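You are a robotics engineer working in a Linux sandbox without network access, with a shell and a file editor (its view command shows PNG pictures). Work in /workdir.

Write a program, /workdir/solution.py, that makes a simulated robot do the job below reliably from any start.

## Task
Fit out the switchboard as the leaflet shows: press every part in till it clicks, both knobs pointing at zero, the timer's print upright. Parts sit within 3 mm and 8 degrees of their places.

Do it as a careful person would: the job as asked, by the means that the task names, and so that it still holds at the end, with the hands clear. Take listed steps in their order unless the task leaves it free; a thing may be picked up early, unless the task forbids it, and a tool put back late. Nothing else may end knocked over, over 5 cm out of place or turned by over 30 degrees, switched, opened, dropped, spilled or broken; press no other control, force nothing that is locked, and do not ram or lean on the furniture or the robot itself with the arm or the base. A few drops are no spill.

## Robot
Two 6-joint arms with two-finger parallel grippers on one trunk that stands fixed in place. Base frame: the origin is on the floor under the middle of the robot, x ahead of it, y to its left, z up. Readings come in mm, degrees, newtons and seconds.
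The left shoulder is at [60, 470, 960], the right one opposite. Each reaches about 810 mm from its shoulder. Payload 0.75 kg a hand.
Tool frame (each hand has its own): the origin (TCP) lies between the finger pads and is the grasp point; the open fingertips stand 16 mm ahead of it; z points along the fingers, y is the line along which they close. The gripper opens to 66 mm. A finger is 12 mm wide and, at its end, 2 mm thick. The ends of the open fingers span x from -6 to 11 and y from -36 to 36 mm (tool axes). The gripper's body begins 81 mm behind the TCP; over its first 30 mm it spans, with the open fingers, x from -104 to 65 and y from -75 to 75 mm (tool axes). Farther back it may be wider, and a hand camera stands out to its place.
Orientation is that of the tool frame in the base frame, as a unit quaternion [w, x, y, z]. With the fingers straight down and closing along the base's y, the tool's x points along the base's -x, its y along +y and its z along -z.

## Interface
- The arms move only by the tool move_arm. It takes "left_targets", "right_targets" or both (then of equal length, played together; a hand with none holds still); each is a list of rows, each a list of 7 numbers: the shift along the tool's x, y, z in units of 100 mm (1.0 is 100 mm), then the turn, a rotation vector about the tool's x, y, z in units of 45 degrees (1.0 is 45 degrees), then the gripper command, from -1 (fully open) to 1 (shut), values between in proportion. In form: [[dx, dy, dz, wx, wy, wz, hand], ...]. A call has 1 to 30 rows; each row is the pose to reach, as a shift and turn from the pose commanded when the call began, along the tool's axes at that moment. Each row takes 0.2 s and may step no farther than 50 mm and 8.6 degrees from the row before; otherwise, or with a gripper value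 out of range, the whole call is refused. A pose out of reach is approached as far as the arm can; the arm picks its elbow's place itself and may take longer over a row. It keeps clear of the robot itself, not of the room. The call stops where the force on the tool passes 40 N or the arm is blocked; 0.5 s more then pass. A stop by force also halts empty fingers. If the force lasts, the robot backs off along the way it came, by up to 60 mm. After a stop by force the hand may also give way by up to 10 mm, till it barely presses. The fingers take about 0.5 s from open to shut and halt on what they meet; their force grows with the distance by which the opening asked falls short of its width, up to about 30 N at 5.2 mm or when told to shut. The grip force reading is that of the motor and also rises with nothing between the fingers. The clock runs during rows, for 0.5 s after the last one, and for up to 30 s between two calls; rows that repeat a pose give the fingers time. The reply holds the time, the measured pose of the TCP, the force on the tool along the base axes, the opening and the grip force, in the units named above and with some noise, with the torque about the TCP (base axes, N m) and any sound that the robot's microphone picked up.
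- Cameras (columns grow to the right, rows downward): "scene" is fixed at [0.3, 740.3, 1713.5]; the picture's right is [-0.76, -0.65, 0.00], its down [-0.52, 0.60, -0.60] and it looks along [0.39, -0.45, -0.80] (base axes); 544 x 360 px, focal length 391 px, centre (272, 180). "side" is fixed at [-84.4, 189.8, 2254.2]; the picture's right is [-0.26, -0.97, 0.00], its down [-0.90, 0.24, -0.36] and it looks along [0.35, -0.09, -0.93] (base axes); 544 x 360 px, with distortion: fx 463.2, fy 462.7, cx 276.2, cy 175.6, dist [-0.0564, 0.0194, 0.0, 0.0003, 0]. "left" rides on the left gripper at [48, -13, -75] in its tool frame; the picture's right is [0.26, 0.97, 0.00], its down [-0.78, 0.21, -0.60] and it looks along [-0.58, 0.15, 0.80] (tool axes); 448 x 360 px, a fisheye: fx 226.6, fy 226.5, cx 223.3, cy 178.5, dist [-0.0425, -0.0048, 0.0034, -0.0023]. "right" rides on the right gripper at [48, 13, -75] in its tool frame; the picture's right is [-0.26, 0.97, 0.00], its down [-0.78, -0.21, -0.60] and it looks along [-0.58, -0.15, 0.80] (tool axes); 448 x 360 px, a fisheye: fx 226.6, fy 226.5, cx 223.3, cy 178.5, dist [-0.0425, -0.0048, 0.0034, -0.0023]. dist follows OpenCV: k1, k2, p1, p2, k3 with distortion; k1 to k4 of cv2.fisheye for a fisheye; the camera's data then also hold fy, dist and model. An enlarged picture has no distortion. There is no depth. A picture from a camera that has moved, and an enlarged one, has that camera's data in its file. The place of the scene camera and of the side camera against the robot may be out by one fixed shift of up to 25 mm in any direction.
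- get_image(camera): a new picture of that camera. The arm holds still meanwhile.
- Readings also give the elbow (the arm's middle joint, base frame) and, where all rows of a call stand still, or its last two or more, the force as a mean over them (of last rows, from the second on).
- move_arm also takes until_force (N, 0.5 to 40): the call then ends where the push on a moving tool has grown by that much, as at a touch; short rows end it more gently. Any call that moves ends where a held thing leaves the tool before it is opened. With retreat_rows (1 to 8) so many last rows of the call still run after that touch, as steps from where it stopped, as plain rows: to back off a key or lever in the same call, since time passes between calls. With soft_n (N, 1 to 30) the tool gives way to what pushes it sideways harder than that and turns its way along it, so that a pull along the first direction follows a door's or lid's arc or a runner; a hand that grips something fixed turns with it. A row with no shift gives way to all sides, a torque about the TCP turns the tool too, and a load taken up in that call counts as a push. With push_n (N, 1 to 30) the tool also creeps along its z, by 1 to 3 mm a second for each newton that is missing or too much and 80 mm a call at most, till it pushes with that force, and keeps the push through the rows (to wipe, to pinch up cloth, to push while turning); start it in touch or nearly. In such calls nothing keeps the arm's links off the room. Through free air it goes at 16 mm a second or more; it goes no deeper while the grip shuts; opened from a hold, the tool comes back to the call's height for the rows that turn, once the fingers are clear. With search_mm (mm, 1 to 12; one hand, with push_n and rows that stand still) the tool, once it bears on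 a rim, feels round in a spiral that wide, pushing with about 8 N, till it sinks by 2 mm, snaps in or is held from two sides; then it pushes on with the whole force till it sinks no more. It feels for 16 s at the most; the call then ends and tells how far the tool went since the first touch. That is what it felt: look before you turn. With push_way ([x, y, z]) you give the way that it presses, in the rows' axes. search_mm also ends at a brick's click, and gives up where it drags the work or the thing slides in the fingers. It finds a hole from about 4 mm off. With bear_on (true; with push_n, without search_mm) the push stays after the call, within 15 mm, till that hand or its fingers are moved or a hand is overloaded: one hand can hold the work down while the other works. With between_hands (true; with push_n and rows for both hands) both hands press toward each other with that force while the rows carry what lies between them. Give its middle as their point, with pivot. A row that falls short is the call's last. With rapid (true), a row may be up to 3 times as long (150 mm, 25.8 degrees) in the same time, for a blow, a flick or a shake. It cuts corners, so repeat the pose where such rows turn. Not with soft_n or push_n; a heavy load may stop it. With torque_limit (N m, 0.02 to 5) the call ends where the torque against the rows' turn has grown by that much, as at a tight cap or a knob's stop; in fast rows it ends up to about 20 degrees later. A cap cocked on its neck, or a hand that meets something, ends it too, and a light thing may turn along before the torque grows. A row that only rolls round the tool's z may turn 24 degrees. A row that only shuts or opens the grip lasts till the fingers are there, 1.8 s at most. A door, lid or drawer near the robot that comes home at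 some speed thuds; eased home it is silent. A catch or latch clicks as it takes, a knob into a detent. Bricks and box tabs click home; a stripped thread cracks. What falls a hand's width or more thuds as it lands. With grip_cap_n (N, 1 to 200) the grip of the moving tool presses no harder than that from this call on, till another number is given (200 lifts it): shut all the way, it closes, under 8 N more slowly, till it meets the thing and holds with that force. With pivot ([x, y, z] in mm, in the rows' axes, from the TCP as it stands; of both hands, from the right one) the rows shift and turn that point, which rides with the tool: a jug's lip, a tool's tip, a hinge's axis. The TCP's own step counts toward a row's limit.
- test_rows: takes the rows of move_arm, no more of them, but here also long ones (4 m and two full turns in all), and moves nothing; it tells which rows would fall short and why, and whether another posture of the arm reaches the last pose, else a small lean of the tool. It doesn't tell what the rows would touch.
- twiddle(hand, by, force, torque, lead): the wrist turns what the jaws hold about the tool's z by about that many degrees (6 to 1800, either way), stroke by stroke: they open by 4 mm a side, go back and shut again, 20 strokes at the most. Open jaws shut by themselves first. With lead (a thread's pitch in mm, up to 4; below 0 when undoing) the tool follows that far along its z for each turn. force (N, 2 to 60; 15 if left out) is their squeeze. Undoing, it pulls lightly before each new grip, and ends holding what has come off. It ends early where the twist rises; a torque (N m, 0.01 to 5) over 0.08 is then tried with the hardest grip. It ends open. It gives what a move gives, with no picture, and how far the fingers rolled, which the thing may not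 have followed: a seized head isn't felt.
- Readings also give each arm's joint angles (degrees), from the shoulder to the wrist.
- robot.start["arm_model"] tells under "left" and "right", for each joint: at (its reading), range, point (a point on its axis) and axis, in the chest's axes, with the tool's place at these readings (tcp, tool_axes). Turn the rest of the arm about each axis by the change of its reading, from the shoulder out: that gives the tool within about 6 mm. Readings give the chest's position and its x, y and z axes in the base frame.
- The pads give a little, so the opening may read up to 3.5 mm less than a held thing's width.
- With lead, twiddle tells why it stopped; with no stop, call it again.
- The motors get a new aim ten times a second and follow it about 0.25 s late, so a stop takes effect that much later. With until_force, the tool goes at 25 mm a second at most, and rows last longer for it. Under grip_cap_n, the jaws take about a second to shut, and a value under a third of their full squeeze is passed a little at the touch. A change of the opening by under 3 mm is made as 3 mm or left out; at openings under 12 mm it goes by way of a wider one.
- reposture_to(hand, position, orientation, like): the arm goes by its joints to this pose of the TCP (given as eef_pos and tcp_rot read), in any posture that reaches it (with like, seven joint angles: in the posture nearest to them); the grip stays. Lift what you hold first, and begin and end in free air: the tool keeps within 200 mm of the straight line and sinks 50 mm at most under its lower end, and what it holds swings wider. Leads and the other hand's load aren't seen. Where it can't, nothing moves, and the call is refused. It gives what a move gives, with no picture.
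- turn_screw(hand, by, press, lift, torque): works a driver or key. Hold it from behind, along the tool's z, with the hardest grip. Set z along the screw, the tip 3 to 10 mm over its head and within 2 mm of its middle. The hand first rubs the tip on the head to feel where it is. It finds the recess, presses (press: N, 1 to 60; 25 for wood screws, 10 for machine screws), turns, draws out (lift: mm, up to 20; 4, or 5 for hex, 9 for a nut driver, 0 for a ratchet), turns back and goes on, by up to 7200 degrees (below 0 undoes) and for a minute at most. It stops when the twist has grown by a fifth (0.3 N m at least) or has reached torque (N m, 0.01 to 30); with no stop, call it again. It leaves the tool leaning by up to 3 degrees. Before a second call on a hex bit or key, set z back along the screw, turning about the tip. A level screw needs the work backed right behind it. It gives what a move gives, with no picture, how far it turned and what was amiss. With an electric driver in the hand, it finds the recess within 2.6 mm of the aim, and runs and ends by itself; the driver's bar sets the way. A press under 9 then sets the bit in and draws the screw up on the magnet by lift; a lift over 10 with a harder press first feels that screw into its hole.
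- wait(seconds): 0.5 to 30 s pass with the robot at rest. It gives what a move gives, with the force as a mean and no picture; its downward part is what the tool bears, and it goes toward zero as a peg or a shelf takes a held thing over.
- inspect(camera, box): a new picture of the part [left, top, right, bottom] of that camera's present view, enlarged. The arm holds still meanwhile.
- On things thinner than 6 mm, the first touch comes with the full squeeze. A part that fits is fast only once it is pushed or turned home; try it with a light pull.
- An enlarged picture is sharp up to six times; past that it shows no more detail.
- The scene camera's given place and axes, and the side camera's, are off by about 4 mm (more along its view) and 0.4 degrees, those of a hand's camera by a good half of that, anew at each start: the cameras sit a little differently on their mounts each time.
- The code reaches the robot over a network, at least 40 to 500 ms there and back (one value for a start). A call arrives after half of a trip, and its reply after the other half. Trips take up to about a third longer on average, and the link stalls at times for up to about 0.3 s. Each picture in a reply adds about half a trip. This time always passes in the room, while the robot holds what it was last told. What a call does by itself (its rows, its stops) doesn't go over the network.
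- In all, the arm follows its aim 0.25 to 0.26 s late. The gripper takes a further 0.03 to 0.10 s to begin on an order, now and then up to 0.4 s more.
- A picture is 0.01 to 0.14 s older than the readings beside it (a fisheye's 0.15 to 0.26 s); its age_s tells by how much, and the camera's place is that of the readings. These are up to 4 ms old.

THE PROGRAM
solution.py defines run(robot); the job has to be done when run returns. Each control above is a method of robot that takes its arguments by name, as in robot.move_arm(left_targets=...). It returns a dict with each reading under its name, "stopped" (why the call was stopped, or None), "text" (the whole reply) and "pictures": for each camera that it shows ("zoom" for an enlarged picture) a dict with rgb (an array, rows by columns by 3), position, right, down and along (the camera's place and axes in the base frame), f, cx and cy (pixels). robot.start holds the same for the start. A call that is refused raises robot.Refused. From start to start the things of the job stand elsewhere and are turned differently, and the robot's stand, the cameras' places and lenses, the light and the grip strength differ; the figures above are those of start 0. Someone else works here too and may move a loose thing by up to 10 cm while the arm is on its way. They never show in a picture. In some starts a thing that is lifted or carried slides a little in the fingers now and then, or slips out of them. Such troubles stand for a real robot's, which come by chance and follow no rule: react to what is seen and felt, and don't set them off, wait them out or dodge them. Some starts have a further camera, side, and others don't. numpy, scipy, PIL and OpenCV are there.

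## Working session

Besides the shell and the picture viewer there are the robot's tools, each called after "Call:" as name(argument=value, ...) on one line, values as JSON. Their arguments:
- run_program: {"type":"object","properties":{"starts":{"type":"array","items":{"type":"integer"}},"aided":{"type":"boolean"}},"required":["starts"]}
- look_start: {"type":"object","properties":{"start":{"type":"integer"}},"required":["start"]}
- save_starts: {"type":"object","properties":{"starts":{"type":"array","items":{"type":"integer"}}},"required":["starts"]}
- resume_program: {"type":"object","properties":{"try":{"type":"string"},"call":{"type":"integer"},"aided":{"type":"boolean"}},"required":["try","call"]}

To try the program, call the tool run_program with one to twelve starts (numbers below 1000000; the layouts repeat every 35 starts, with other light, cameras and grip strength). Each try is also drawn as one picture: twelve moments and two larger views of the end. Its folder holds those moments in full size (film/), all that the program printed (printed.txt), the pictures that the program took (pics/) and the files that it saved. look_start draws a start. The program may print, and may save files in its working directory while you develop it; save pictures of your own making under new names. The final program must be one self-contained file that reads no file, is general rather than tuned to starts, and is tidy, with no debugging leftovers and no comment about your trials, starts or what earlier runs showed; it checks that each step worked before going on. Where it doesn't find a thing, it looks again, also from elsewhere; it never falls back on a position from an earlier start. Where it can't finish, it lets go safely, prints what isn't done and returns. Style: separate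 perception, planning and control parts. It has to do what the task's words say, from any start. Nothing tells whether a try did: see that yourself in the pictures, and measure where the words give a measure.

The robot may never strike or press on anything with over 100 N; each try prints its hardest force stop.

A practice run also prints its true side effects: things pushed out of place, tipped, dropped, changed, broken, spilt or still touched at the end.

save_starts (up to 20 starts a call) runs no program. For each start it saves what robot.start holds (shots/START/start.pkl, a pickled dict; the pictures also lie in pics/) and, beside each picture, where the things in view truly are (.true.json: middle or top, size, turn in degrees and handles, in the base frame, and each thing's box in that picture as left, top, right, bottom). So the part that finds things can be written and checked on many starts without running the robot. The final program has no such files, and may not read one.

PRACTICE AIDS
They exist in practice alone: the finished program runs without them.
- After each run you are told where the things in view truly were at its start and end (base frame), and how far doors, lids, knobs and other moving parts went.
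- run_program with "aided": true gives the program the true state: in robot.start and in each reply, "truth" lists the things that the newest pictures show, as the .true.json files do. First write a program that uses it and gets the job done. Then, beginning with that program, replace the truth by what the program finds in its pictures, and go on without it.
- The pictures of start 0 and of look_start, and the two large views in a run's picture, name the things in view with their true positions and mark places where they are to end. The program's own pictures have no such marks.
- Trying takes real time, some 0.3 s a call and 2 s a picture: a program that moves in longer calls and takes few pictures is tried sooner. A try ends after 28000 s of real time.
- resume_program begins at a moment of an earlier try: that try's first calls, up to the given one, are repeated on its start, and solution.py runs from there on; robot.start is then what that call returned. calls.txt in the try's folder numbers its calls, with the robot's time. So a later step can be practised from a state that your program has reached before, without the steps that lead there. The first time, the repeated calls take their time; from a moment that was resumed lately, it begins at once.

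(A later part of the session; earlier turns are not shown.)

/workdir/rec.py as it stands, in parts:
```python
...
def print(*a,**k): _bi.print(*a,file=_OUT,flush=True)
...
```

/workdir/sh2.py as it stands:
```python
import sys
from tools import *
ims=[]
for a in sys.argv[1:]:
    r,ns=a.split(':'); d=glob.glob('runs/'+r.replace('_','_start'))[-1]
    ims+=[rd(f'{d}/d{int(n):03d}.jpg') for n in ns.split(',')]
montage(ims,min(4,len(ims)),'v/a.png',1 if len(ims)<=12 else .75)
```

View /workdir/runs/029_start62/film.png

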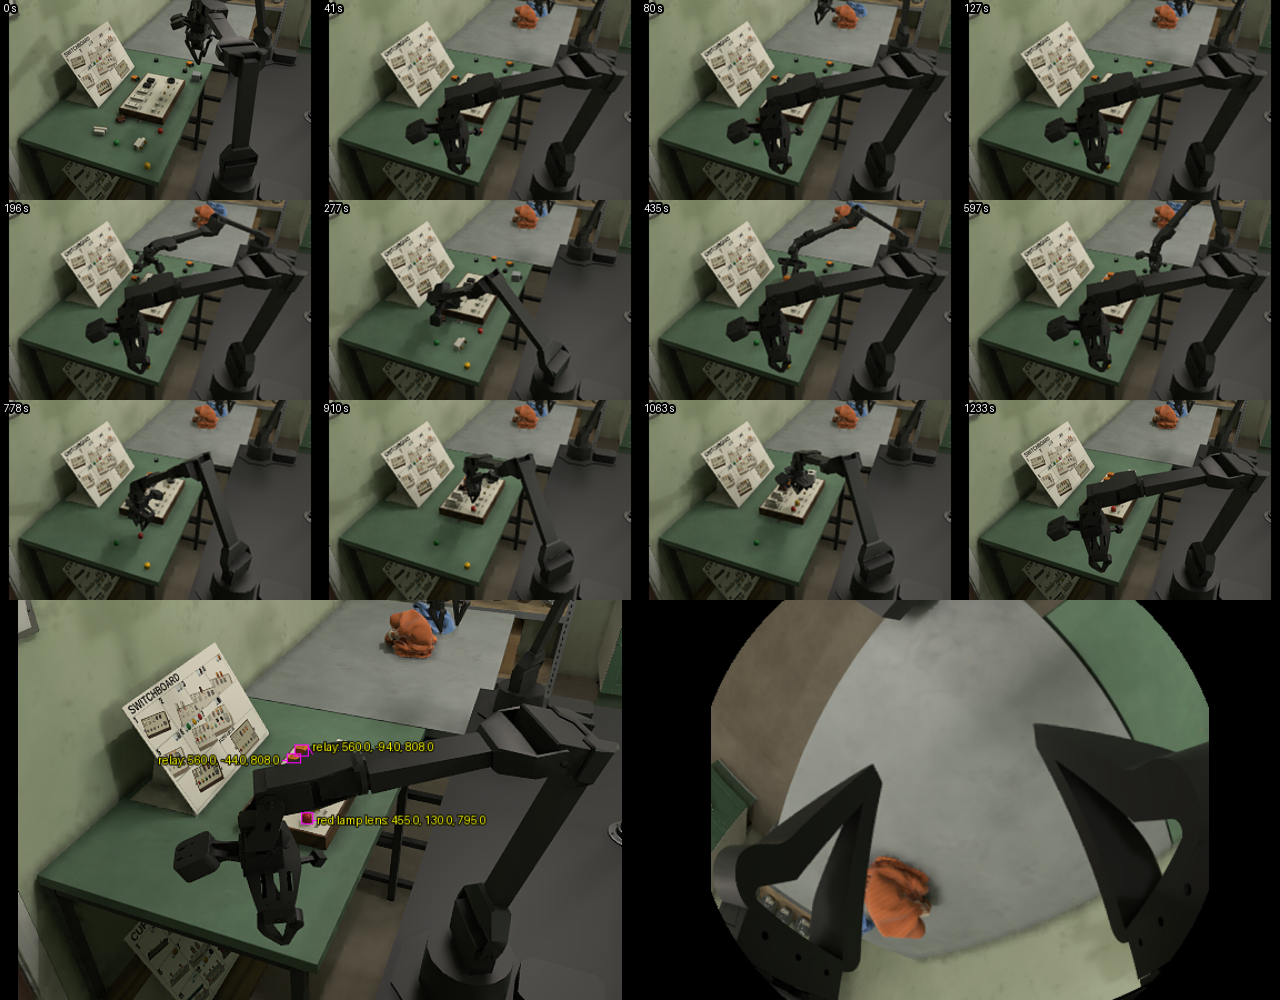

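```bash
cd /workdir && awk '/== red lens/{f=1} /== yellow/{f=0} f' runs/029_start62/out.txt | cut -c1-170 | head -150
```

```text
== red lens left stops 0    cost -0.5 width 23 z [ 0. -0. -1.] t=665
[71 c409]    see 0.87 [ 1.4  0.9 -2. ] 0.5 err [-1.8 -4.7 -2.3] tilt 0/0
    at pick [-0.3  0.5  1.3] [-9.6  8.5 11.5]
    width 21.5 23
[72 c420]    held 21.5 0.74 [ 1.1 -0.1  0.4  0.4 -1.1 -0. ]
[73 c422]    held 21.5 0.68 [0. 0. 0. 0. 0. 0.]
[74 c424]    held 21.5 0.44 [0. 0. 0. 0. 0. 0.]
[75 c428]    held 21.5 0.47 [0. 0. 0. 0. 0. 0.]
    board 0.46 [-0.3  0.2  0.2 -0.3  0.1 -0.1]
    over [-1.   0.2  4.4]
    down [-1.4  1.  -2. ] [ 1.5 -1.7  4.9]
    rub -1.2 0.0 1.5 [-1.7 -2.4 -3.1] [-9.9  3.4  3.2]
    trial 5/0 [-2.5 -0.6 -3.5] [-2.1  3.1  8.9]
    trial 5/0 [-2.4 -0.6 -3.6] [-2.2  3.7  7.4]
    trial 4/3 [-2.2 -0.4 -7.7] [ 1.7 -0.2  3. ]
[76 c439]    held 21.5 0.52 [0. 0. 0. 0. 0. 0.]
    stands [ 1.1 -1.1  2.5 -0.5  0.3 -0. ]
    push 12 [-0.2  0.4 -0.2] [-1.6  2.1 11.3]
    push 16 [-0.1  0.3 -0.5] [-3.8  3.  17.6]
    push 20 [ 0.1  0.2 -1.1] [-2.9  2.6 23.2]
    push 23 [ 0.2  0.2 -1.1] [-4.8  5.7 26.9]
  press left [-0. -0. -1.]
    board 0.40 [ 0.5  0.6 -0.6 -0.2  0.7  0.3]
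[77 c449]    seat 0.80 [-0.7 -0.1  1.1 -0.4 -0.1 -0. ]
    push 8 [ 0.5 -0.1  3.8] [-7.5  6.3 10.3]
    push 8 [ 0.5 -0.2  3.7] [-6.9  6.2 10.5]
== red lens left stops 1 rough  doubtful cost 2.1 width 23 z [ 0.  0. -1.] t=739
    board 0.45 [-0.   0.3 -0.3  0.3 -0.5 -0. ]
[78 c461]    seat 0.90 [-0.6 -0.2  0.7 -0.6  1.4  0. ]
    at pick [-0.4 -0.7  0.2] [ 1.4 -1.1  2.3]
    width 21.5 23
    put [ 2.4 -1.6  1.3] [-3.2  2.2  3.7]
[79 c484]  study red lens left [457.2 263.6 749.6] 0.85 err [-1.7 -5.9 -1.8] tilt 0/0 True
== red lens left stops 0    cost -0.5 width 23 z [ 0.  0. -1.] t=775
[80 c486]    see 0.84 [-0.1  0.3 -1.1] 0.1 err [-1.8 -5.6 -1.4] tilt 0/0
    at pick [-0.9  0.7  0.5] [-10.5   7.    5.5]
    width 21.8 23
[81 c495]    held 21.8 0.77 [ 0.1 -1.1  0.4 -1.3 -0.4 -0. ]
[82 c497]    held 21.8 0.62 [0. 0. 0. 0. 0. 0.]
[83 c499]    held 21.8 0.50 [0. 0. 0. 0. 0. 0.]
[84 c503]    held 21.8 0.54 [0. 0. 0. 0. 0. 0.]
    board 0.48 [-0.4  0.3 -0.9 -0.   0.4  0.1]
    over [-0.5 -0.4  3.7]
    down [-1.  -0.7 -3.9] [-4.6  3.   2. ]
    trial 5/0 [-1.2  0.2 -6.7] [0.1 0.2 3.5]
[85 c511]    held 21.8 0.57 [0. 0. 0. 0. 0. 0.]
    stands [-0.6 -0.8  3.4  0.   0.4  0. ]
    push 12 [-0.2  0.   0.4] [-2.4  2.1 13.4]
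    push 16 [-0.  -0.2  0.1] [-6.2  6.3 18.2]
    push 20 [ 0.3 -0.3 -0.2] [-3.3  3.6 22.8]
    push 23 [ 0.3 -0.3 -0.2] [-4.5  5.5 26. ]
  press left [-0. -0. -1.]
    board 0.41 [ 0.2  0.4 -0.5 -0.1  0.8  0.1]
[86 c521]    seat 0.79 [-0.5  0.2  0.9 -0.7 -0.   0. ]
    push 8 [ 0.  -0.4  3.3] [-8.8  7.9 10.3]
    push 8 [ 0.1 -0.5  3.3] [-7.4  6.5 11.9]
== red lens left stops 1 rough  doubtful cost 2.1 width 23 z [ 0.  0. -1.] t=831
    board 0.45 [-0.1  0.1 -0.4  0.4 -0.3  0. ]
[87 c533]    seat 0.89 [-1.  -0.1 -0.1 -0.7  1.1 -0. ]
    at pick [0.3 0.7 0.8] [ 1.6 -0.2  2.7]
    width 21.8 23
    put [-1.9  1.7  0. ] [-6.3  4.  10.5]
    put [-1.8  1.7 -0.1] [-7.5  4.7 14.9]
[88 c552]  study red lens left [454.3 266.8 749.8] 0.84 err [-2.  -4.9 -1.9] tilt 0/0 True
== red lens left stops 0    cost -0.5 width 23 z [ 0.  0. -1.] t=861
[89 c554]    see 0.84 [-0.2  0.3 -0.8] 0.1 err [-2.2 -4.6 -1.1] tilt 0/0
    at pick [-0.8  0.9  0.4] [-8.   7.   6.8]
    width 21.5 23
[90 c564]    held 21.5 0.79 [ 0.2 -1.1 -0.2 -1.3 -0.4 -0. ]
[91 c566]    held 21.5 0.62 [0. 0. 0. 0. 0. 0.]
[92 c568]    held 21.5 0.54 [0. 0. 0. 0. 0. 0.]
[93 c572]    held 21.5 0.57 [0. 0. 0. 0. 0. 0.]
    board 0.47 [-0.3  0.2 -0.   0.   0.   0. ]
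    over [ 2.  -1.2  5.8]
    down [-0.4  0.1 -3.2] [ 1.7 -0.8  2.6]
    trial 5/0 [-1.4 -0.2 -8.8] [-5.4  5.3  1.8]
[94 c580]    held 21.5 0.63 [0. 0. 0. 0. 0. 0.]
    stands [-0.7 -1.   1.2  0.1  0.5  0.1]
    push 12 [-0.2  0.3 -0.4] [-4.7  6.2 14. ]
    push 16 [ 0.1 -0.1 -0.7] [-7.6  7.2 17.2]
    push 20 [ 0.3 -0.2 -1.2] [-0.9  1.2 26.4]
    push 23 [ 0.3 -0.2 -1.2] [-1.8  4.4 27.2]
  press left [-0. -0. -1.]
    board 0.39 [ 0.2  0.4  0.1 -0.7  0.9  0.2]
[95 c590]    seat 0.80 [-0.5  0.1  1.2 -0.1 -0.2  0. ]
    push 8 [ 0.9 -0.8  4.3] [-5.2  4.5  9.7]
    push 8 [ 0.8 -0.9  4.3] [-4.1  4.6  9.2]
== red lens left stops 1 rough  doubtful cost 2.1 width 23 z [ 0.  0. -1.] t=922
    board 0.46 [-0.5  0.5 -0.4  0.2 -0.5  0.1]
[96 c606]    seat 0.85 [-0.9  0.1  0.8 -0.2  1.2  0. ]
    at pick [-0.3  0.7  0.7] [-0.8 -0.9 -4.4]
    width 21.8 23
    put [-0.5  0.9 -1.3] [-5.   1.7  5.8]
    put [ 0.3  0.5 -1.5] [-5.5  2.   8.8]
[97 c630]  study red lens left [456.3 265.4 749.7] 0.84 err [-2.4 -5.8 -1.9] tilt 0/0 True
== red lens left stops 0    cost -0.5 width 23 z [ 0.  0. -1.] t=959
[98 c632]    see 0.84 [-0.   0.2 -0.7] 0.1 err [-2.5 -5.6 -1.1] tilt 0/0
    at pick [ 1.1 -1.   0.3] [10.4 -4.9  6.9]
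    width 22.0 23
[99 c644]    held 22.0 0.81 [ 0.3 -0.7 -0.  -1.1 -0.4 -0. ]
[100 c646]    held 22.0 0.57 [0. 0. 0. 0. 0. 0.]
[101 c648]    held 22.0 0.50 [-0.2 -0.2 -1.4  0.   0.   0. ]
[102 c652]    held 22.0 0.52 [0. 0. 0. 0. 0. 0.]
    board 0.47 [-0.3  0.1 -0.1  0.1  0.1  0. ]
    over [-0.8  0.2  2.7]
    down [-1.4 -0.3 -3.4] [ 2.  -1.8  4.6]
    trial 5/0 [-1.4  0.4 -3.9] [-1.7  1.5  7.1]
    trial 5/0 [-1.8  0.3 -7.5] [-0.8  1.2  3. ]
[103 c658]    held 22.0 0.56 [ 0.1  0.2 -0.   0.6 -0.4 -0. ]
    stands [-0.8 -0.8  2.5  0.8 -0.2 -0. ]
    push 12 [-0.2  0.1 -0.4] [-5.6  5.9 13. ]
    push 16 [-0.1 -0.  -0.6] [-3.4  2.8 18.6]
      heard snap
    push 20 [ 0.1 -0.  -1.6] [ 0.3  2.  22.2]
```

```bash
cd /workdir && for s in 42 56 62; do echo "#### $s"; grep -B22 -A14 "heard pop" runs/029_start$s/out.txt | cut -c1-150; done
```

```text
#### 42
      heard snap
    push 12 [ 0.2 -0.5  0. ] [-6.5 -1.3 17.4]
    board 0.49 [-0.  -0.8  0.5 -0.1 -0.1  0. ]
[74 c443]    seat 0.78 [-0.   0.6 -0.4  1.1 -0.1  0.2]
== red lens left stops 0    cost 1.2 width 23 z [ 0.4 -0.2 -0.9] t=777
[75 c446]    see 0.89 [ 0.2 -0.5 -2.4] 0.2 err [ 5.7  2.2 -2.8] tilt 0/0
    at pick [ 0.7 -0.4  1.1] [-16.5   9.1  12.4]
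    width 21.6 23
[76 c457]    held 21.6 0.77 [ 1.2  0.2  2.  -0.   0.7 -0. ]
[77 c459]    held 21.6 0.83 [0. 0. 0. 0. 0. 0.]
[78 c461]    held 21.6 0.69 [0. 0. 0. 0. 0. 0.]
[79 c465]    held 21.6 0.68 [0. 0. 0. 0. 0. 0.]
    board 0.50 [-0.2  0.1  0.5 -0.1  0.1  0.1]
    over [-1.5  0.3  4.4]
    down [ 0.5  0.5 -6.5] [ 1.8 -2.6  4.6]
    trial 5/0 [ 0.7 -1.2 -9.5] [-10.6  14.9  10.5]
[80 c473]    held 21.6 0.65 [0. 0. 0. 0. 0. 0.]
    stands [ 0.9 -0.1  0.5 -0.5  0.5 -0. ]
    push 12 [ 0.3 -0.8  0.1] [-6.6 10.2 21.2]
    push 16 [ 0.5 -0.7 -0.5] [-12.1  16.6  23.3]
      heard snap
    push 20 [ 0.6 -0.6 -0.7] [-6.5  9.2 30.1]
      heard pop
  press right [ 0.1  0.2 -1. ]
    board 0.66 [-0.4 -0.2  0.3 -0.1 -0.2  0.1]
[81 c483]    seat 0.85 [ 0.   0.5  0.8  0.9  0.7 -0. ]
    push 8 [1.9 0.5 1.3] [ 3.5  4.1 10.7]
    push 8 [1.9 0.7 1.2] [ 5.4  4.9 14.8]
      heard snap
    push 16 [2.5 0.3 0.4] [ 6.5  5.8 21.4]
== yellow lens left stops 0    cost 0.7 width 23 z [ 0.1  0.4 -0.9] t=865
[82 c501]    see 0.89 [ 0.4  2.7 -2. ] 0.3 err [ 2.9  2.9 -2.4] tilt 0/0
    at pick [-0.1 -0.6  0.4] [ 4.3 -6.3 -4.8]
    width 21.6 23
[83 c512]    held 21.6 0.82 [-0.7  0.4  0.9 -0.3  0.2  0. ]
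[84 c514]    held 21.6 0.80 [0. 0. 0. 0. 0. 0.]
      travel miss [-0.3 -0.1 -2.8  0.3  1.6  0.3]
#### 56
    push 12 [-0.5 -0.9 -1.1] [ 0.7 -2.7 10. ]
      heard snap
    push 16 [ 0.1 -1.2 -2.2] [ 0.7 -2.  23.8]
== green lens left stops 0    cost -0.4 width 23 z [ 0.  0. -1.] t=992
[94 c576]    see 0.84 [ 0.1  1.3 -0.1] 0.8 err [ 8.6 -4.9 -0.4] tilt 0/0
    at pick [-1.2 -0.  -0.1] [-6.9 -0.3  7. ]
    width 21.6 23
[95 c585]    held 21.6 0.65 [ 1.3  0.6  0.9  0.6 -0.6 -0. ]
[96 c587]    held 21.6 0.81 [0. 0. 0. 0. 0. 0.]
[97 c589]    held 21.6 0.60 [0. 0. 0. 0. 0. 0.]
[98 c591]    held 21.6 0.63 [ 0.1  0.   0.6  0.  -1.5  0. ]
[99 c596]    held 21.6 0.62 [-0.1 -0.  -0.5 -0.   1.5 -0. ]
    board 0.63 [-0.1  0.5  0.3 -0.2  0.2 -0.1]
    over [-0.2  0.7  3.3]
    down [ 1.9  0.8 -0.8] [-0.2  0.9  2.2]
    rub -1.2 0.0 1.5 [-0.4 -0.6 -3.3] [-11.    2.8   3.2]
    trial 5/0 [-0.6  1.  -9.6] [-2.2  2.1  2.8]
[100 c605]    held 21.6 0.65 [0. 0. 0. 0. 0. 0.]
    stands [ 0.2  0.6  0.7  0.3 -0.6 -0.2]
    push 12 [ 0.7 -0.2 -0.1] [-1.6  1.6 16.9]
      heard snap
    push 16 [ 0.7 -0.  -0.7] [ 2.5 -1.8 25.5]
      heard pop
  press left [ 0.  0. -1.]
    board 0.53 [-0.4  0.2  0.5 -0.2 -0.4 -0.1]
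[101 c613]    seat 0.90 [ 0.2  0.2  0.6  0.2 -0.1  0. ]
    push 8 [ 0.3 -0.9  2.6] [-6.7  6.2 13.7]
    push 8 [ 0.3 -0.9  2.6] [-5.6  6.3 13.1]
      heard snap
    push 16 [ 0.2 -0.5  1.6] [-2.8  0.4 23.4]
== knob right stops 0    cost 0.3 width 28 z [-0.1  0.2 -1. ] t=1061
[102 c626]    see 0.73 [ 0.3 -0.1 -1.1] 1.6 err [ 0.8 -8.9 -1. ] tilt 0/0
    at pick [-0.7 -0.5 -0.7] [-0.1  0.3  0.6]
    width 26.2 27.5
[103 c640]    held 26.2 0.55 [ 0.1  1.  -0.3  0.8 -0.3  0. ]
[104 c642]    held 26.2 0.96 [ 0.  0.  0.  0. -0.  0.]
[105 c645]    held 26.2 0.97 [ 0.   0.   0.  -0.   0.   0.2]
#### 62
      heard snap
    push 8 [-0.1 -1.3  2.9] [-2.6  1.6  9.5]
== green lens left stops 0    cost -0.0 width 23 z [-0.2 -0.1 -1. ] t=1073
[113 c720]    see 0.76 [-3.4 -0.1 -1.3] 1.0 err [-2.4 -6.1 -1.6] tilt 0/0
    at pick [ 1.7 -0.8  2.4] [ 5.6 -1.4  3.8]
    width 21.8 23
[114 c732]    held 21.8 0.63 [-0.5 -0.9  0.6 -1.1 -0.1 -0. ]
[115 c734]    held 21.8 0.57 [0. 0. 0. 0. 0. 0.]
[116 c736]    held 21.8 0.48 [0. 0. 0. 0. 0. 0.]
[117 c740]    held 21.8 0.46 [0. 0. 0. 0. 0. 0.]
    board 0.45 [-0.2  0.4  0.9  0.2  0.4 -0.1]
    over [-0.6 -0.6  3.3]
    down [-1.5 -0.6 -3.7] [ 2.4 -3.   5.2]
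    trial 5/0 [-1.3  0.7 -3.8] [-5.2  8.4  7.3]
    trial 5/0 [-1.2  0.6 -3.9] [-6.5  7.9  7.5]
    trial 4/3 [-0.4 -0.1 -6.3] [ 5.4 -4.3  3.9]
[118 c750]    held 21.8 0.44 [0. 0. 0. 0. 0. 0.]
    stands [ 0.2  0.1  3.6  0.   0.  -0.1]
    push 12 [-0.3  0.1 -1.4] [-0.4  1.5  8.9]
    push 16 [-0.1  0.  -1.8] [-5.4  6.8 17.6]
      heard snap
    push 20 [ 0.3 -0.1 -2.6] [ 4.4 -4.8 22.9]
      heard pop
      heard snap
== knob right stops 0    cost 0.0 width 28 z [ 0.2  0.  -1. ] t=1126
[119 c759]    see 0.76 [ 0.1  0.6 -1.4] 1.1 err [-6.5 -4.8 -1.4] tilt 1/0
    at pick [-0.8  0.2  0.1] [1.1 0.3 3.6]
    width 27.0 27.5
[120 c767]    held 27.0 0.62 [ 0.  -0.3 -0.3  0.  -0.3 -0.4]
[121 c769]    held 27.0 0.90 [ 0.  0.  0. -0. -0.  0.]
[122 c771]    held 27.0 0.89 [ 0.   0.   0.   0.   0.  -0.1]
[123 c773]    held 27.0 0.88 [ 0.  0.  0. -0. -0.  0.]
[124 c777]    held 27.0 0.83 [ 0.  0.  0. -0.  0.  0.]
    board 0.53 [0.2 0.7 0.7 0.  0.2 0. ]
    over [-1.6  0.1  2.2]
    down [-0.1  0.2 -1.2] [-1.3 -2.2  2.6]
    rub -1.2 0.0 1.5 [-0.6 -0.9 -2.1] [-12.2   4.5   4.8]
```

```bash
cd /workdir && python3 - <<'E'
import glob,re
for d in sorted(glob.glob('runs/0[12]*_start*')):
    try: L=open(d+'/out.txt').read().split('\n')
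    except: continue
    cur=''
    for i,l in enumerate(L):
        if l.startswith('=='): cur=l[3:20]
        if 'heard' in l and 'pop' in l:
            print(d[5:],cur,'|',L[i-2].strip()[:25],'|',L[i-1].strip()[:45],'|',l.strip(),'|',L[i+1].strip()[:30])
E
echo; python3 - <<'E'
import glob,re
for d in sorted(glob.glob('/workdir/runs/0[12]*_start*')):
    try: L=open(d+'/out.txt').read().split('\n')
    except: continue
    cur=''
    for i,l in enumerate(L):
        if l.startswith('=='): cur=l[3:14]
        if l.startswith('  press') and ('lens' in cur or 'knob' in cur):
            out=[]
            for m in L[i+1:i+16]:
                if m.startswith('==') or m.startswith('  press'): break
                if 'seat' in m: out.append(re.sub(r'\s+',' ',m.split('seat')[1]))
                elif 'push' in m: out.append('%s:%s'%(m.split()[1],re.findall(r'-?\d+\.\d*',m.split(']')[0])[2]))
                elif 'heard' in m: out.append(m.split('heard')[1].strip())
            print(d[14:],cur,' '.join(out))
E
```

```text
020_start44 yellow lens left  | heard snap | push 23 [-0.2  0.4 -0.3] [ 0.3 -0.7 15.5] | heard pop | board 0.48 [-0.1 -0.2  0.5  0.
020_start44 green lens left s | heard snap | push 23 [-0.1  0.4  1.9] [-11.6  10.8  20.6] | heard pop | board 0.44 [-0.4 -0.1  0.4  0.
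025_start15 red lens left sto | heard snap | push 23 [-0.5 -0.8 -2.5] [-0.9  0.5 25. ] | heard pop | press right [ 0.1  0.1 -1. ]
029_start42 red lens left sto | heard snap | push 20 [ 0.6 -0.6 -0.7] [-6.5  9.2 30.1] | heard pop | press right [ 0.1  0.2 -1. ]
029_start56 green lens left s | heard snap | push 16 [ 0.7 -0.  -0.7] [ 2.5 -1.8 25.5] | heard pop | press left [ 0.  0. -1.]
029_start62 green lens left s | heard snap | push 20 [ 0.3 -0.1 -2.6] [ 4.4 -4.8 22.9] | heard pop | heard snap

020_start39 yellow lens  0.75 [ 2.4 0. 2.8 -1.2 0.4 -0. ] 5:14.4 10:25.2 15:31.7 19:32.6 23:33.1 27:33.5 30:33.9 33:34. 38:33.9 44:29. 50:17.4
020_start49 red lens le  0.87 [ 0. 0.2 2.8 -1.2 -1.5 0. ] 5:1.7 10:1.4 snap 15:0.3  0.90 [ 0. 0.3 1.9 -0.5 -0.2 0. ]
020_start49 green lens   0.85 [-0.2 -0.9 0.3 -0.7 -1. -0. ] 5:0.9 10:0.7 15:0.5 snap 19:-0.2  0.85 [ 0.1 -0.8 -0.5 -0.8 -1.5 -0. ]
022_start14 red lens le  0.42 [ 0.3 0.8 -1. -1. -0.5 0. ] 8:6.1 snap 16:4.9  0.89 [ 0. 0.3 1.9 -1.1 -0.7 0. ]
022_start5 red lens le  0.80 [-0.2 0.1 2.6 -0.3 0.7 0. ] 8:1.5 snap 16:0.6  0.82 [-0.3 -0.1 2.6 -0.1 1. 0. ]
023_start1 green lens   0.88 [-0.1 -0.3 1.3 1.9 1.2 -0. ] 8:0.9 16:0.8 snap 22:-0.2  0.88 [-0.1 0.1 -0.8 2.1 0.8 0. ]
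023_start13 red lens ri  0.38 [-0.4 -1.1 -0.3 -0.9 1.2 -0. ] 8:-10.8 thud 16:-14.7 22:-14.8  0.42 [ 0.2 -1.1 -1. 0.3 1.1 -0. ]
023_start13 green lens   0.87 [-0.2 -0.4 -0.3 -2.7 1.1 0. ] snap 8:1.1  0.85 [-0.5 -0.2 -2.5 -2.2 0.3 0. ]
023_start14 red lens le  0.43 [ 0.1 0.8 -5.6 -1.1 -2. 0. ] snap  0.88 [ 0.1 0.2 -0.7 -0.9 -1.2 0. ]
023_start14 yellow lens  0.85 [-0.3 0.3 1.8 -1. 0.4 0. ] 8:-0.4 snap 16:-1.5  0.86 [-0.1 -0.5 0.6 -0.3 0.4 0. ]
023_start14 green lens   0.81 [ 0.2 -1. -1.1 -1.4 -1.2 0. ] 8:0.7 snap 16:-0.4  0.83 [-0.2 -0.8 -3.2 -0.8 -1.2 0. ]
023_start15 red lens le  0.63 [-2.4 -1. 2. -0.9 -2.2 -0. ] 8:3.8 16:3.7 22:3.6 26:3.5 30:3.4 33:3.4  0.36 [-2.1 -0.9 3.1 -1.8 -0.9 -0. ]
024_start14 red lens le  0.36 [-0.2 -0.8 -1.7 -0.2 0.2 -0. ] 8:6.3 16:5.9 22:5.9 26:6. 30:6. 33:6. 38:5.9
024_start14 red lens le  0.39 [-0.4 -0.8 -0.8 -0.9 -0.7 -0. ] 8:6.2 16:5. 22:4.9 26:4.9 30:4.8 33:4.8 38:4.8
024_start14 yellow lens  0.88 [-0.2 -0.3 1.3 -0. -0.5 -0. ] 8:2. 16:1.3 snap 22:0.5
024_start14 green lens   0.41 [ 0.3 0.6 -1.8 1.4 0. -0. ] 8:3.8 16:3.7 22:3.7 26:3.6 30:3.4 33:3.3
024_start14 green lens   0.82 [-0.3 -0.4 -0. -1.3 -0.7 0. ] 8:1.5 16:1.1 snap 22:0.1
025_start1 green lens   0.83 [ 0.2 -0. 0.2 1.5 -0.6 -0. ] 8:1.7 8:1.7 16:1.5 snap 22:0.5
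025_start15 red lens le  0.83 [ 0.5 -0.2 1.5 -0.7 -0.5 0. ] 8:3. 8:2.9 snap 16:1.7
025_start15 yellow lens  0.83 [-0.4 -0.2 -0.5 -0.3 -0.6 0. ] 8:1.1 8:1. snap 16:0.1
025_start15 green lens   0.81 [-0.7 0.3 -0.3 1.1 1. 0. ] snap 8:0.8
025_start20 green lens   0.68 [-0.2 0.3 5.7 -2.4 -0.7 -0. ] 8:3.6 8:3.5
029_start42 red lens le  0.85 [ 0. 0.5 0.8 0.9 0.7 -0. ] 8:1.3 8:1.2 snap 16:0.4
029_start42 green lens   0.83 [ 0.2 -1. -0.3 -3.2 -0.5 -0. ] 8:-0.9 8:-1. snap 16:-1.4
029_start56 green lens   0.90 [ 0.2 0.2 0.6 0.2 -0.1 0. ] 8:2.6 8:2.6 snap 16:1.6
029_start62 red lens le  0.80 [-0.7 -0.1 1.1 -0.4 -0.1 -0. ] 8:3.8 8:3.7
029_start62 red lens le  0.79 [-0.5 0.2 0.9 -0.7 -0. 0. ] 8:3.3 8:3.3
029_start62 red lens le  0.80 [-0.5 0.1 1.2 -0.1 -0.2 0. ] 8:4.3 8:4.3
029_start62 yellow lens  0.89 [-0.2 0.7 1.1 0.1 0. 0. ] snap 8:2.9
029_start67 green lens   0.88 [ 0.4 -0. 0.6 1.7 -1.7 0. ] snap 8:1.
```

```bash
cd /workdir && for s in 42 56; do echo "#### $s"; grep -B9 -A9 "held thing left" runs/029_start$s/out.txt | cut -c1-150; done; grep -l "held thing left\|slipped out" runs/0[12]*/out.txt | tr '\n' ' '; echo; grep -B14 -A12 "passed its limit" runs/029_start62/out.txt | cut -c1-150; grep -h "seat 0" runs/02[5-9]*/out.txt | awk '{for(i=1;i<=NF;i++) if($i=="seat") print $(i+1)}' | sort | uniq -c | tr '\n' ' '
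```

```text
#### 42
    push 12 [-0.3 -0.5  1. ] [ 2.7 -2.2 11.9]
      heard snap
    push 16 [-0.3 -0.2 -0.6] [-0.5  2.4 19.7]
== porcelain fuse right stops 1    cost 7.9 width 58 z [-0.  1. -0.] t=294
[24 c143]    see 0.87 [-0.5  0.6 -0.4] 1.1 err [ 4.4  1.5 -0.2] tilt 89/90
    at pick [-0.4 -0.4 -0.9] [-3.4 -6.4  3.4]
    width 57.2 58
[25 c152]    held 57.2 0.85 [ 0.6  0.5 -0.2  0.3 -0.1  0.1]
       []
  TROUBLE stopped in row 6 (right hand): the held thing left the tool; the commanded pose is now the measured one c153
[26 c157]  study porcelain fuse right [296.2 -69.1 752.1] 0.79 err [ 5.7  0.9 -1. ] tilt 100/101 True
== porcelain fuse right stops 1    cost 10.6 width 28 z [ 0.  1. -0.] t=326
[27 c159]    see 0.79 [-0.1 -0.2 -0.6] 0.5 err [ 5.6  0.7 -0.8] tilt 100/101
    at pick [-1.  -0.3  0.9] [1.2 2.6 3.4]
    width 27.2 28
[28 c167]    held 27.2 0.85 [-0.  -0.1 -0.6  0.2  0.2  0.1]
[29 c169]    held 27.2 0.83 [0. 0. 0. 0. 0. 0.]
[30 c171]    held 27.2 0.79 [ 0.2  2.8 -0.   0.  -0.  -0.7]
    off plan 3.7 0.8
#### 56
    put [-0.2 -0.2  0.4] [ 0.  -0.4 14.6]
    put [ 0.1 -0.2  0.4] [-4.4  0.4 20.7]
== porcelain fuse left stops 0    cost 2.7 width 58 z [-0.   0.8 -0.6] t=334
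[22 c155]    see 0.69 [1.1 0.8 0.6] 0.4 err [ 8.4 -5.   0.2] tilt 100/101
    at pick [ 1.2 -0.2  0.5] [0.8 0.1 2.8]
    width 57.0 58
[23 c165]    held 57.0 0.88 [ 0.6 -0.4 -0.2  0.4 -0.6 -0.3]
[24 c167]    held 57.0 0.82 [0. 0. 0. 0. 0. 0.]
       []
  TROUBLE stopped in row 8 (left hand): the held thing left the tool; the commanded pose is now the measured one c168
[25 c172]  study red lens left [380.5 274.  749.6] 0.88 err [ 5.3 -5.2 -1.4] tilt 0/0 True
[26 c174]  study yellow lens left [488.3 274.7 749.7] 0.87 err [ 7.4 -6.4  0.1] tilt 0/0 True
[27 c176]  study porcelain fuse left [424.4 336.9 766.4] 0.76 err [ 7.  -5.2  0.5] tilt 89/90 True
[28 c178]  study green lens left [457.6 440.9 749.7] 0.79 err [ 8.5 -6.1 -0.2] tilt 0/0 True
== porcelain fuse left stops 0    cost 2.6 width 58 z [-0.   0.8 -0.7] t=376
[29 c180]    see 0.84 [ 0.4 -0.4  0.1] 0.7 err [ 7.4 -5.6  0.2] tilt 89/90
    at pick [-0.4  0.8  0. ] [-5.2 -0.1  3.1]
    width 57.0 58
[30 c190]    held 57.0 0.82 [-0.6 -0.4 -0.  -0.1  0.1 -0.6]
runs/020_start44/out.txt runs/025_start15/out.txt runs/025_start20/out.txt runs/029_start42/out.txt runs/029_start56/out.txt 
[48 c293]    held 27.8 0.57 [0. 0. 0. 0. 0. 0.]
    stands [0.9 0.6 5.2 0.5 0.3 0.2]
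    push 12 [-0.7  0.1  4. ] [ 2.5 -0.5 16.9]
    push 16 [-0.7  0.1  3.5] [-10.3  -4.4  20.8]
      heard snap
    push 20 [-0.7  0.2 -0.4] [-1.7 -0.2 22.2]
== timer right stops 1   doubtful cost 4.9 width 45 z [-0.  1. -0.] t=499
[49 c301]    see 0.83 [-0.3 -0.7 -0. ] 0.9 err [-5.2 -4.7  0.6] tilt 90/90
    at pick [-0.3  0.7  0.7] [0.4 0.5 3.2]
    width 44.1 45
[50 c309]    held 44.1 0.80 [-0.1  0.3 -0.1 -0.3 -0.1  0.2]
[51 c311]    held 44.1 0.88 [0. 0. 0. 0. 0. 0.]
[52 c313]    held 44.1 0.63 [0. 0. 0. 0. 0. 0.]
       []
  TROUBLE stopped in row 3 (right hand): the force on the tool passed its limit at 41 N (the readings are from after the stop); the commanded pose is 
    put [3.4 2.6 8.7] [-11.9  -9.   31.5]
[53 c338]  study timer right [ 349.6 -255.7  762.6] 0.77 err [-5.2 -4.4  0.4] tilt 89/90 False
[54 c341]  study timer right [ 348.8 -255.4  762.6] 0.39 err [ 0.6 -5.3 -2. ] tilt 90/90 False
[55 c343]  study timer right [ 348.8 -255.4  762.6] 0.76 err [-4.4 -4.5  0.6] tilt 90/90 False
[56 c345]  study timer right [ 349.6 -255.5  762.7] 0.28 err [-25.4 -22.4   0.7] tilt 89/90 False
[57 c347]  study knob right [ 431.2 -320.5  750. ] 0.77 err [-6.4 -5.5 -1.1] tilt 1/0 True
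== timer right stops 1   doubtful cost 4.9 width 45 z [-0.  1. -0.] t=580
[58 c349]    see 0.83 [-0.9 -0.6 -0.5] 0.3 err [-5.4 -5.   0.2] tilt 90/90
    at pick [0.6 0.2 0. ] [-0.2 -0.4  3.7]
    width 44.1 45
[59 c358]    held 44.1 0.79 [-0.2 -0.1  0.7 -0.2  0.3  0.1]
[60 c360]    held 44.1 0.91 [0. 0. 0. 0. 0. 0.]
      1 0.56       1 0.60       3 0.61       2 0.63       1 0.64       6 0.65       5 0.66       4 0.68       8 0.69       3 0.71       3 0.72       1 0.73       3 0.74       1 0.75       2 0.76       2 0.77       2 0.78       2 0.79       7 0.80       1 0.81       5 0.83       1 0.84       3 0.85       2 0.88       2 0.89       2 0.90 
```

```bash
cd /workdir && cat lg.py && python3 lg.py 029_start62 right 311 336 | cut -c1-170; python3 sh2.py 029_62:49,52,53,58
```

```text
import sys
from tools import *
np.set_printoptions(precision=1,suppress=True,linewidth=200)
d=glob.glob('runs/'+sys.argv[1]+'*')[-1]; st,log=runlog(d); side=sys.argv[2]
for i in range(int(sys.argv[3]),int(sys.argv[4])+1):
    n,t,k,r,_=log[i-1]
    if not isinstance(r,dict): print(i,n,t,r); continue
    if side+'_eef_pos' not in r: print(i,n); continue
    extra=[l for l in r['text'].split('\n') if not l.startswith(('left_','right_','time','chest','left joints','right joints'))]
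    print(i,n[:4],len(k.get(side+'_targets',[])),r[side+'_eef_pos'],'q',np.delete(r[side+'_joint angles'],2),'F',r[side+'_contact_force'],'op',r[side+'_opening'],*[e[:230] for e in extra])
311 inspect
312 move 14 [346.2, -261.0, 809.4] q [ 34.5  17.3 119.8   4.2  41.9 -78.7] F [6.3, 4.9, -4.4] op 44.1
313 inspect
314 move 4 [348.8, -260.9, 801.1] q [ 34.3  18.4 120.3   4.6  39.4 -79.1] F [0.9, 1.0, 3.2] op 44.1
315 move 4 [347.7, -261.9, 790.6] q [ 34.3  19.9 120.8   4.7  37.4 -79.2] F [0.1, 0.7, 3.1] op 44.1
316 move 4 [348.1, -261.8, 781.3] q [ 34.3  21.3 120.9   4.8  35.8 -79.4] F [1.7, 0.9, 3.6] op 44.1
317 move 2 [348.2, -261.4, 780.8] q [ 34.6  21.4 120.9   3.9  35.6 -77.7] F [-3.0, -1.9, 12.4] op 44.1
318 move 2 [349.1, -260.8, 780.2] q [ 34.4  21.6 120.7   4.6  35.6 -78.8] F [-11.2, -6.3, 18.4] op 44.1
319 move 2 [349.2, -260.4, 780.0] q [ 34.6  21.7 120.7   4.1  35.5 -78.7] F [-4.8, -4.2, 23.3] op 44.1
320 move 2 [349.4, -260.4, 779.9] q [ 34.5  21.7 120.7   4.3  35.5 -78.9] F [-1.1, -1.5, 28.1] op 44.1
321 move 4 [349.6, -260.4, 780.0] q [ 34.5  21.6 120.9   4.4  35.1 -79. ] F [-2.6, -1.0, 2.8] op 44.1 stops so far: 1, the hardest at 41 N stopped in row 3 (right hand): 
322 move 5 [346.5, -260.5, 806.3] q [ 34.5  17.4 120.6   4.4  40.  -79.1] F [-0.7, 0.4, -7.1] op 44.1 stops so far: 1, the hardest at 41 N
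323 repo 0 [346.6, -260.2, 806.4] q [ 34.5  17.4 120.6   4.5  40.  -79.2] F [2.7, 1.0, 0.0] op 44.1 stops so far: 1, the hardest at 41 N
324 move 14 [356.3, -250.1, 819.0] q [ 35.   17.5 116.8   4.2  43.8  25.3] F [-6.7, -4.7, 0.3] op 44.1 stops so far: 1, the hardest at 41 N
325 move 4 [354.6, -251.4, 811.8] q [ 35.   18.7 116.7   4.2  43.6  25.9] F [-2.3, -1.6, 1.4] op 44.1 stops so far: 1, the hardest at 41 N
326 move 4 [356.1, -250.5, 806.5] q [ 35.   19.5 116.7   4.2  42.5  25.9] F [0.1, -0.2, 2.3] op 44.1 stops so far: 1, the hardest at 41 N
327 move 4 [356.6, -250.4, 800.1] q [ 35.   20.5 116.8   4.3  41.5  25.8] F [-0.1, 0.6, 2.9] op 44.1 stops so far: 1, the hardest at 41 N
328 move 4 [357.0, -250.6, 793.9] q [ 34.9  21.4 117.    4.4  40.3  25.7] F [1.7, 0.8, 2.5] op 44.1 stops so far: 1, the hardest at 41 N
329 move 4 [356.1, -251.1, 786.0] q [ 34.9  22.5 117.3   4.5  39.   25.6] F [0.8, 1.1, 2.9] op 44.1 stops so far: 1, the hardest at 41 N
330 move 4 [356.1, -251.3, 781.0] q [ 34.9  23.2 117.4   4.6  38.2  25.4] F [0.1, 1.3, 3.8] op 44.1 stops so far: 1, the hardest at 41 N
331 move 2 [356.3, -250.8, 780.1] q [ 35.   23.4 117.3   4.3  38.   25.9] F [-5.9, -4.6, 9.2] op 44.1 stops so far: 1, the hardest at 41 N
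332 move 2 [357.1, -250.6, 779.9] q [ 35.   23.4 117.2   4.2  38.   26.1] F [-7.4, -5.7, 14.6] op 44.1 stops so far: 1, the hardest at 41 N
333 move 4 [360.4, -248.4, 778.9] q [ 35.1  23.7 117.    4.2  37.   25.8] F [-11.9, -9.0, 31.5] op 44.1 stops so far: 1, the hardest at 41 N
334 move 2 [360.7, -248.1, 779.7] q [ 35.1  23.6 117.    4.3  37.1  25.9] F [0.0, 1.2, 1.5] op 44.1 stops so far: 1, the hardest at 41 N
335 move 2 [360.7, -247.9, 779.8] q [ 35.1  23.6 117.    4.3  37.   25.9] F [1.2, 0.3, 0.0] op 53.1 stops so far: 1, the hardest at 41 N
336 move 5 [359.4, -246.6, 825.7] q [ 35.2  17.  116.    4.2  44.4  25.9] F [-1.7, -0.8, -6.1] op 53.1 stops so far: 1, the hardest at 41 N
```

View /workdir/v/a.png

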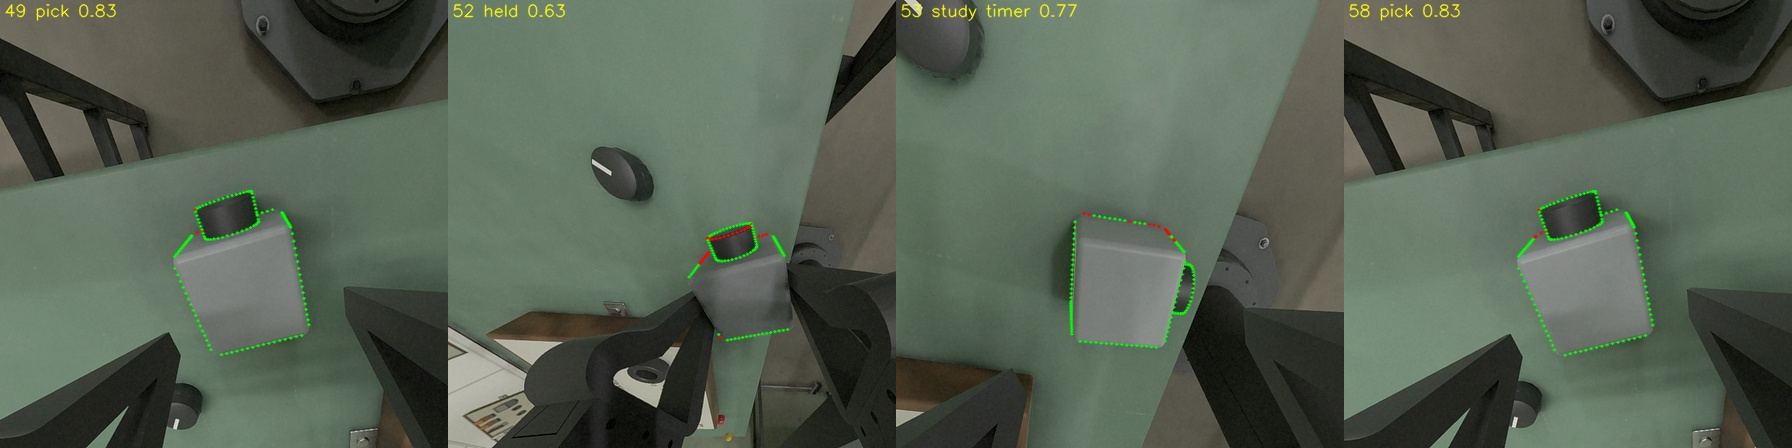

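```bash
cd /workdir && grep -n "timer" runs/029_start62/out.txt | cut -c1-160; sed -n '/== timer right stops 1   doubtful cost 4.9 width 45 z \[-0.  1. -0.\] t=580/,/== red/p' runs/029_start62/out.txt | cut -c1-150 | head -40
```

```text
10:[5 c64]  study timer left [440.5 308.8 762.5] 0.31 err [ 93.3 570.    4.7] tilt 179/90 False
11:[6 c67]  study timer right [ 352.4 -258.5  762.5] 0.75 err [-5.  -4.4  0.7] tilt 89/90 False
12:[7 c70]  study timer right [ 346.  -258.4  762.9] 0.68 err [-7.7 -6.1 -3. ] tilt 90/90 False
13:[8 c72]  study timer right [ 343.3 -260.1  762.8] 0.29 err [-17.8 -24.8   3. ] tilt 89/90 False
14:[9 c74]  study timer right [ 343.3 -260.1  762.8] 0.79 err [-4.9 -3.9  1.4] tilt 90/90 False
138:== timer right stops 1   doubtful cost 4.9 width 45 z [-0.  1. -0.] t=499
148:[53 c338]  study timer right [ 349.6 -255.7  762.6] 0.77 err [-5.2 -4.4  0.4] tilt 89/90 False
149:[54 c341]  study timer right [ 348.8 -255.4  762.6] 0.39 err [ 0.6 -5.3 -2. ] tilt 90/90 False
150:[55 c343]  study timer right [ 348.8 -255.4  762.6] 0.76 err [-4.4 -4.5  0.6] tilt 90/90 False
151:[56 c345]  study timer right [ 349.6 -255.5  762.7] 0.28 err [-25.4 -22.4   0.7] tilt 89/90 False
153:== timer right stops 1   doubtful cost 4.9 width 45 z [-0.  1. -0.] t=580
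162:[62 c373]  study timer right [ 465.5 -425.   762.3] 0.74 err [-6.4 -5.2 -1. ] tilt 90/90 False
163:[63 c375]  study timer right [ 465.6 -425.2  762.8] 0.76 err [-5.8 -5.7 -1.2] tilt 89/90 True
164:== timer right stops 0    cost 1.7 width 45 z [-0.   0.8 -0.7] t=624
== timer right stops 1   doubtful cost 4.9 width 45 z [-0.  1. -0.] t=580
[58 c349]    see 0.83 [-0.9 -0.6 -0.5] 0.3 err [-5.4 -5.   0.2] tilt 90/90
    at pick [0.6 0.2 0. ] [-0.2 -0.4  3.7]
    width 44.1 45
[59 c358]    held 44.1 0.79 [-0.2 -0.1  0.7 -0.2  0.3  0.1]
[60 c360]    held 44.1 0.91 [0. 0. 0. 0. 0. 0.]
[61 c362]    held 44.1 0.73 [0. 0. 0. 0. 0. 0.]
    put [-0.1  0.3 -0.6] [2.5 1.  2.8]
    put [ 0.   0.4 -0.9] [ 1.5 -0.1 11.8]
[62 c373]  study timer right [ 465.5 -425.   762.3] 0.74 err [-6.4 -5.2 -1. ] tilt 90/90 False
[63 c375]  study timer right [ 465.6 -425.2  762.8] 0.76 err [-5.8 -5.7 -1.2] tilt 89/90 True
== timer right stops 0    cost 1.7 width 45 z [-0.   0.8 -0.7] t=624
[64 c377]    see 0.73 [-0.1  0.9 -2.5] 0.7 err [-5.8 -4.8 -2. ] tilt 89/90
    at pick [-1.1  0.2  0.9] [-3.1 -1.5  3.4]
    width 44.1 45
[65 c385]    held 44.1 0.84 [-0.3 -0.5 -0.2  0.3  0.1 -0. ]
[66 c387]    held 44.1 0.76 [-0.   1.8 -0.6  0.   0.   0. ]
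[67 c389]    held 44.1 0.74 [ 0.  -2.4  1.  -0.7 -0.  -0. ]
[68 c393]    held 44.1 0.69 [-0.   0.3  0.3  0.7  0.   0. ]
    board 0.53 [-1.   0.2  0.8  0.3  0.   0. ]
    over [-1.6 -0.4  2.4]
    down [-0.8  0.3 -3.6] [-0.6 -1.1  3.5]
    trial 5/0 [-0.5 -0.6 -8.3] [0.7 1.6 4.5]
[69 c398]    held 44.1 0.66 [0. 0. 0. 0. 0. 0.]
    stands [ 0.2 -0.4  2.2 -0.1 -0.2 -0.1]
    push 12 [-0.1  0.3  1.5] [-5.  -1.5 15.2]
    push 16 [0.2 0.4 1.3] [-5.6 -2.1 19.5]
      heard snap
    push 20 [-0.3  0.6  0.5] [-11.1  -4.4  25.5]
    board 0.48 [-0.5  0.   1.5  0.3 -0.  -0.1]
[70 c406]    seat 0.72 [ 0.   0.4 -0.2  0.9  0.   0.3]
== red lens left stops 0    cost -0.5 width 23 z [ 0. -0. -1.] t=665
```

```bash
cd /workdir && python3 lg.py 029_start62 right 305 311 | cut -c1-170; python3 sh2.py 029_62:50,51,52
```

```text
305 move 2 [356.9, -250.4, 787.3] q [ 34.9  22.4 117.    4.6  39.5  25.6] F [0.8, 0.3, 3.5] op 60.9
306 move 4 [357.4, -250.2, 778.4] q [ 34.9  23.8 117.    4.6  38.   25.6] F [1.0, 0.7, 3.9] op 60.9
307 move 4 [357.2, -250.2, 769.8] q [ 35.   25.1 117.    4.7  36.7  25.5] F [0.4, 0.5, 3.2] op 60.9
308 move 2 [357.0, -250.1, 769.6] q [ 35.   25.2 117.    4.7  36.7  25.3] F [-3.2, -1.5, 4.7] op 44.1
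309 inspect
310 move 6 [355.1, -249.0, 815.0] q [ 35.2  18.4 116.4   4.4  44.   25.5] F [0.3, -1.0, -7.0] op 44.1
311 inspect
```

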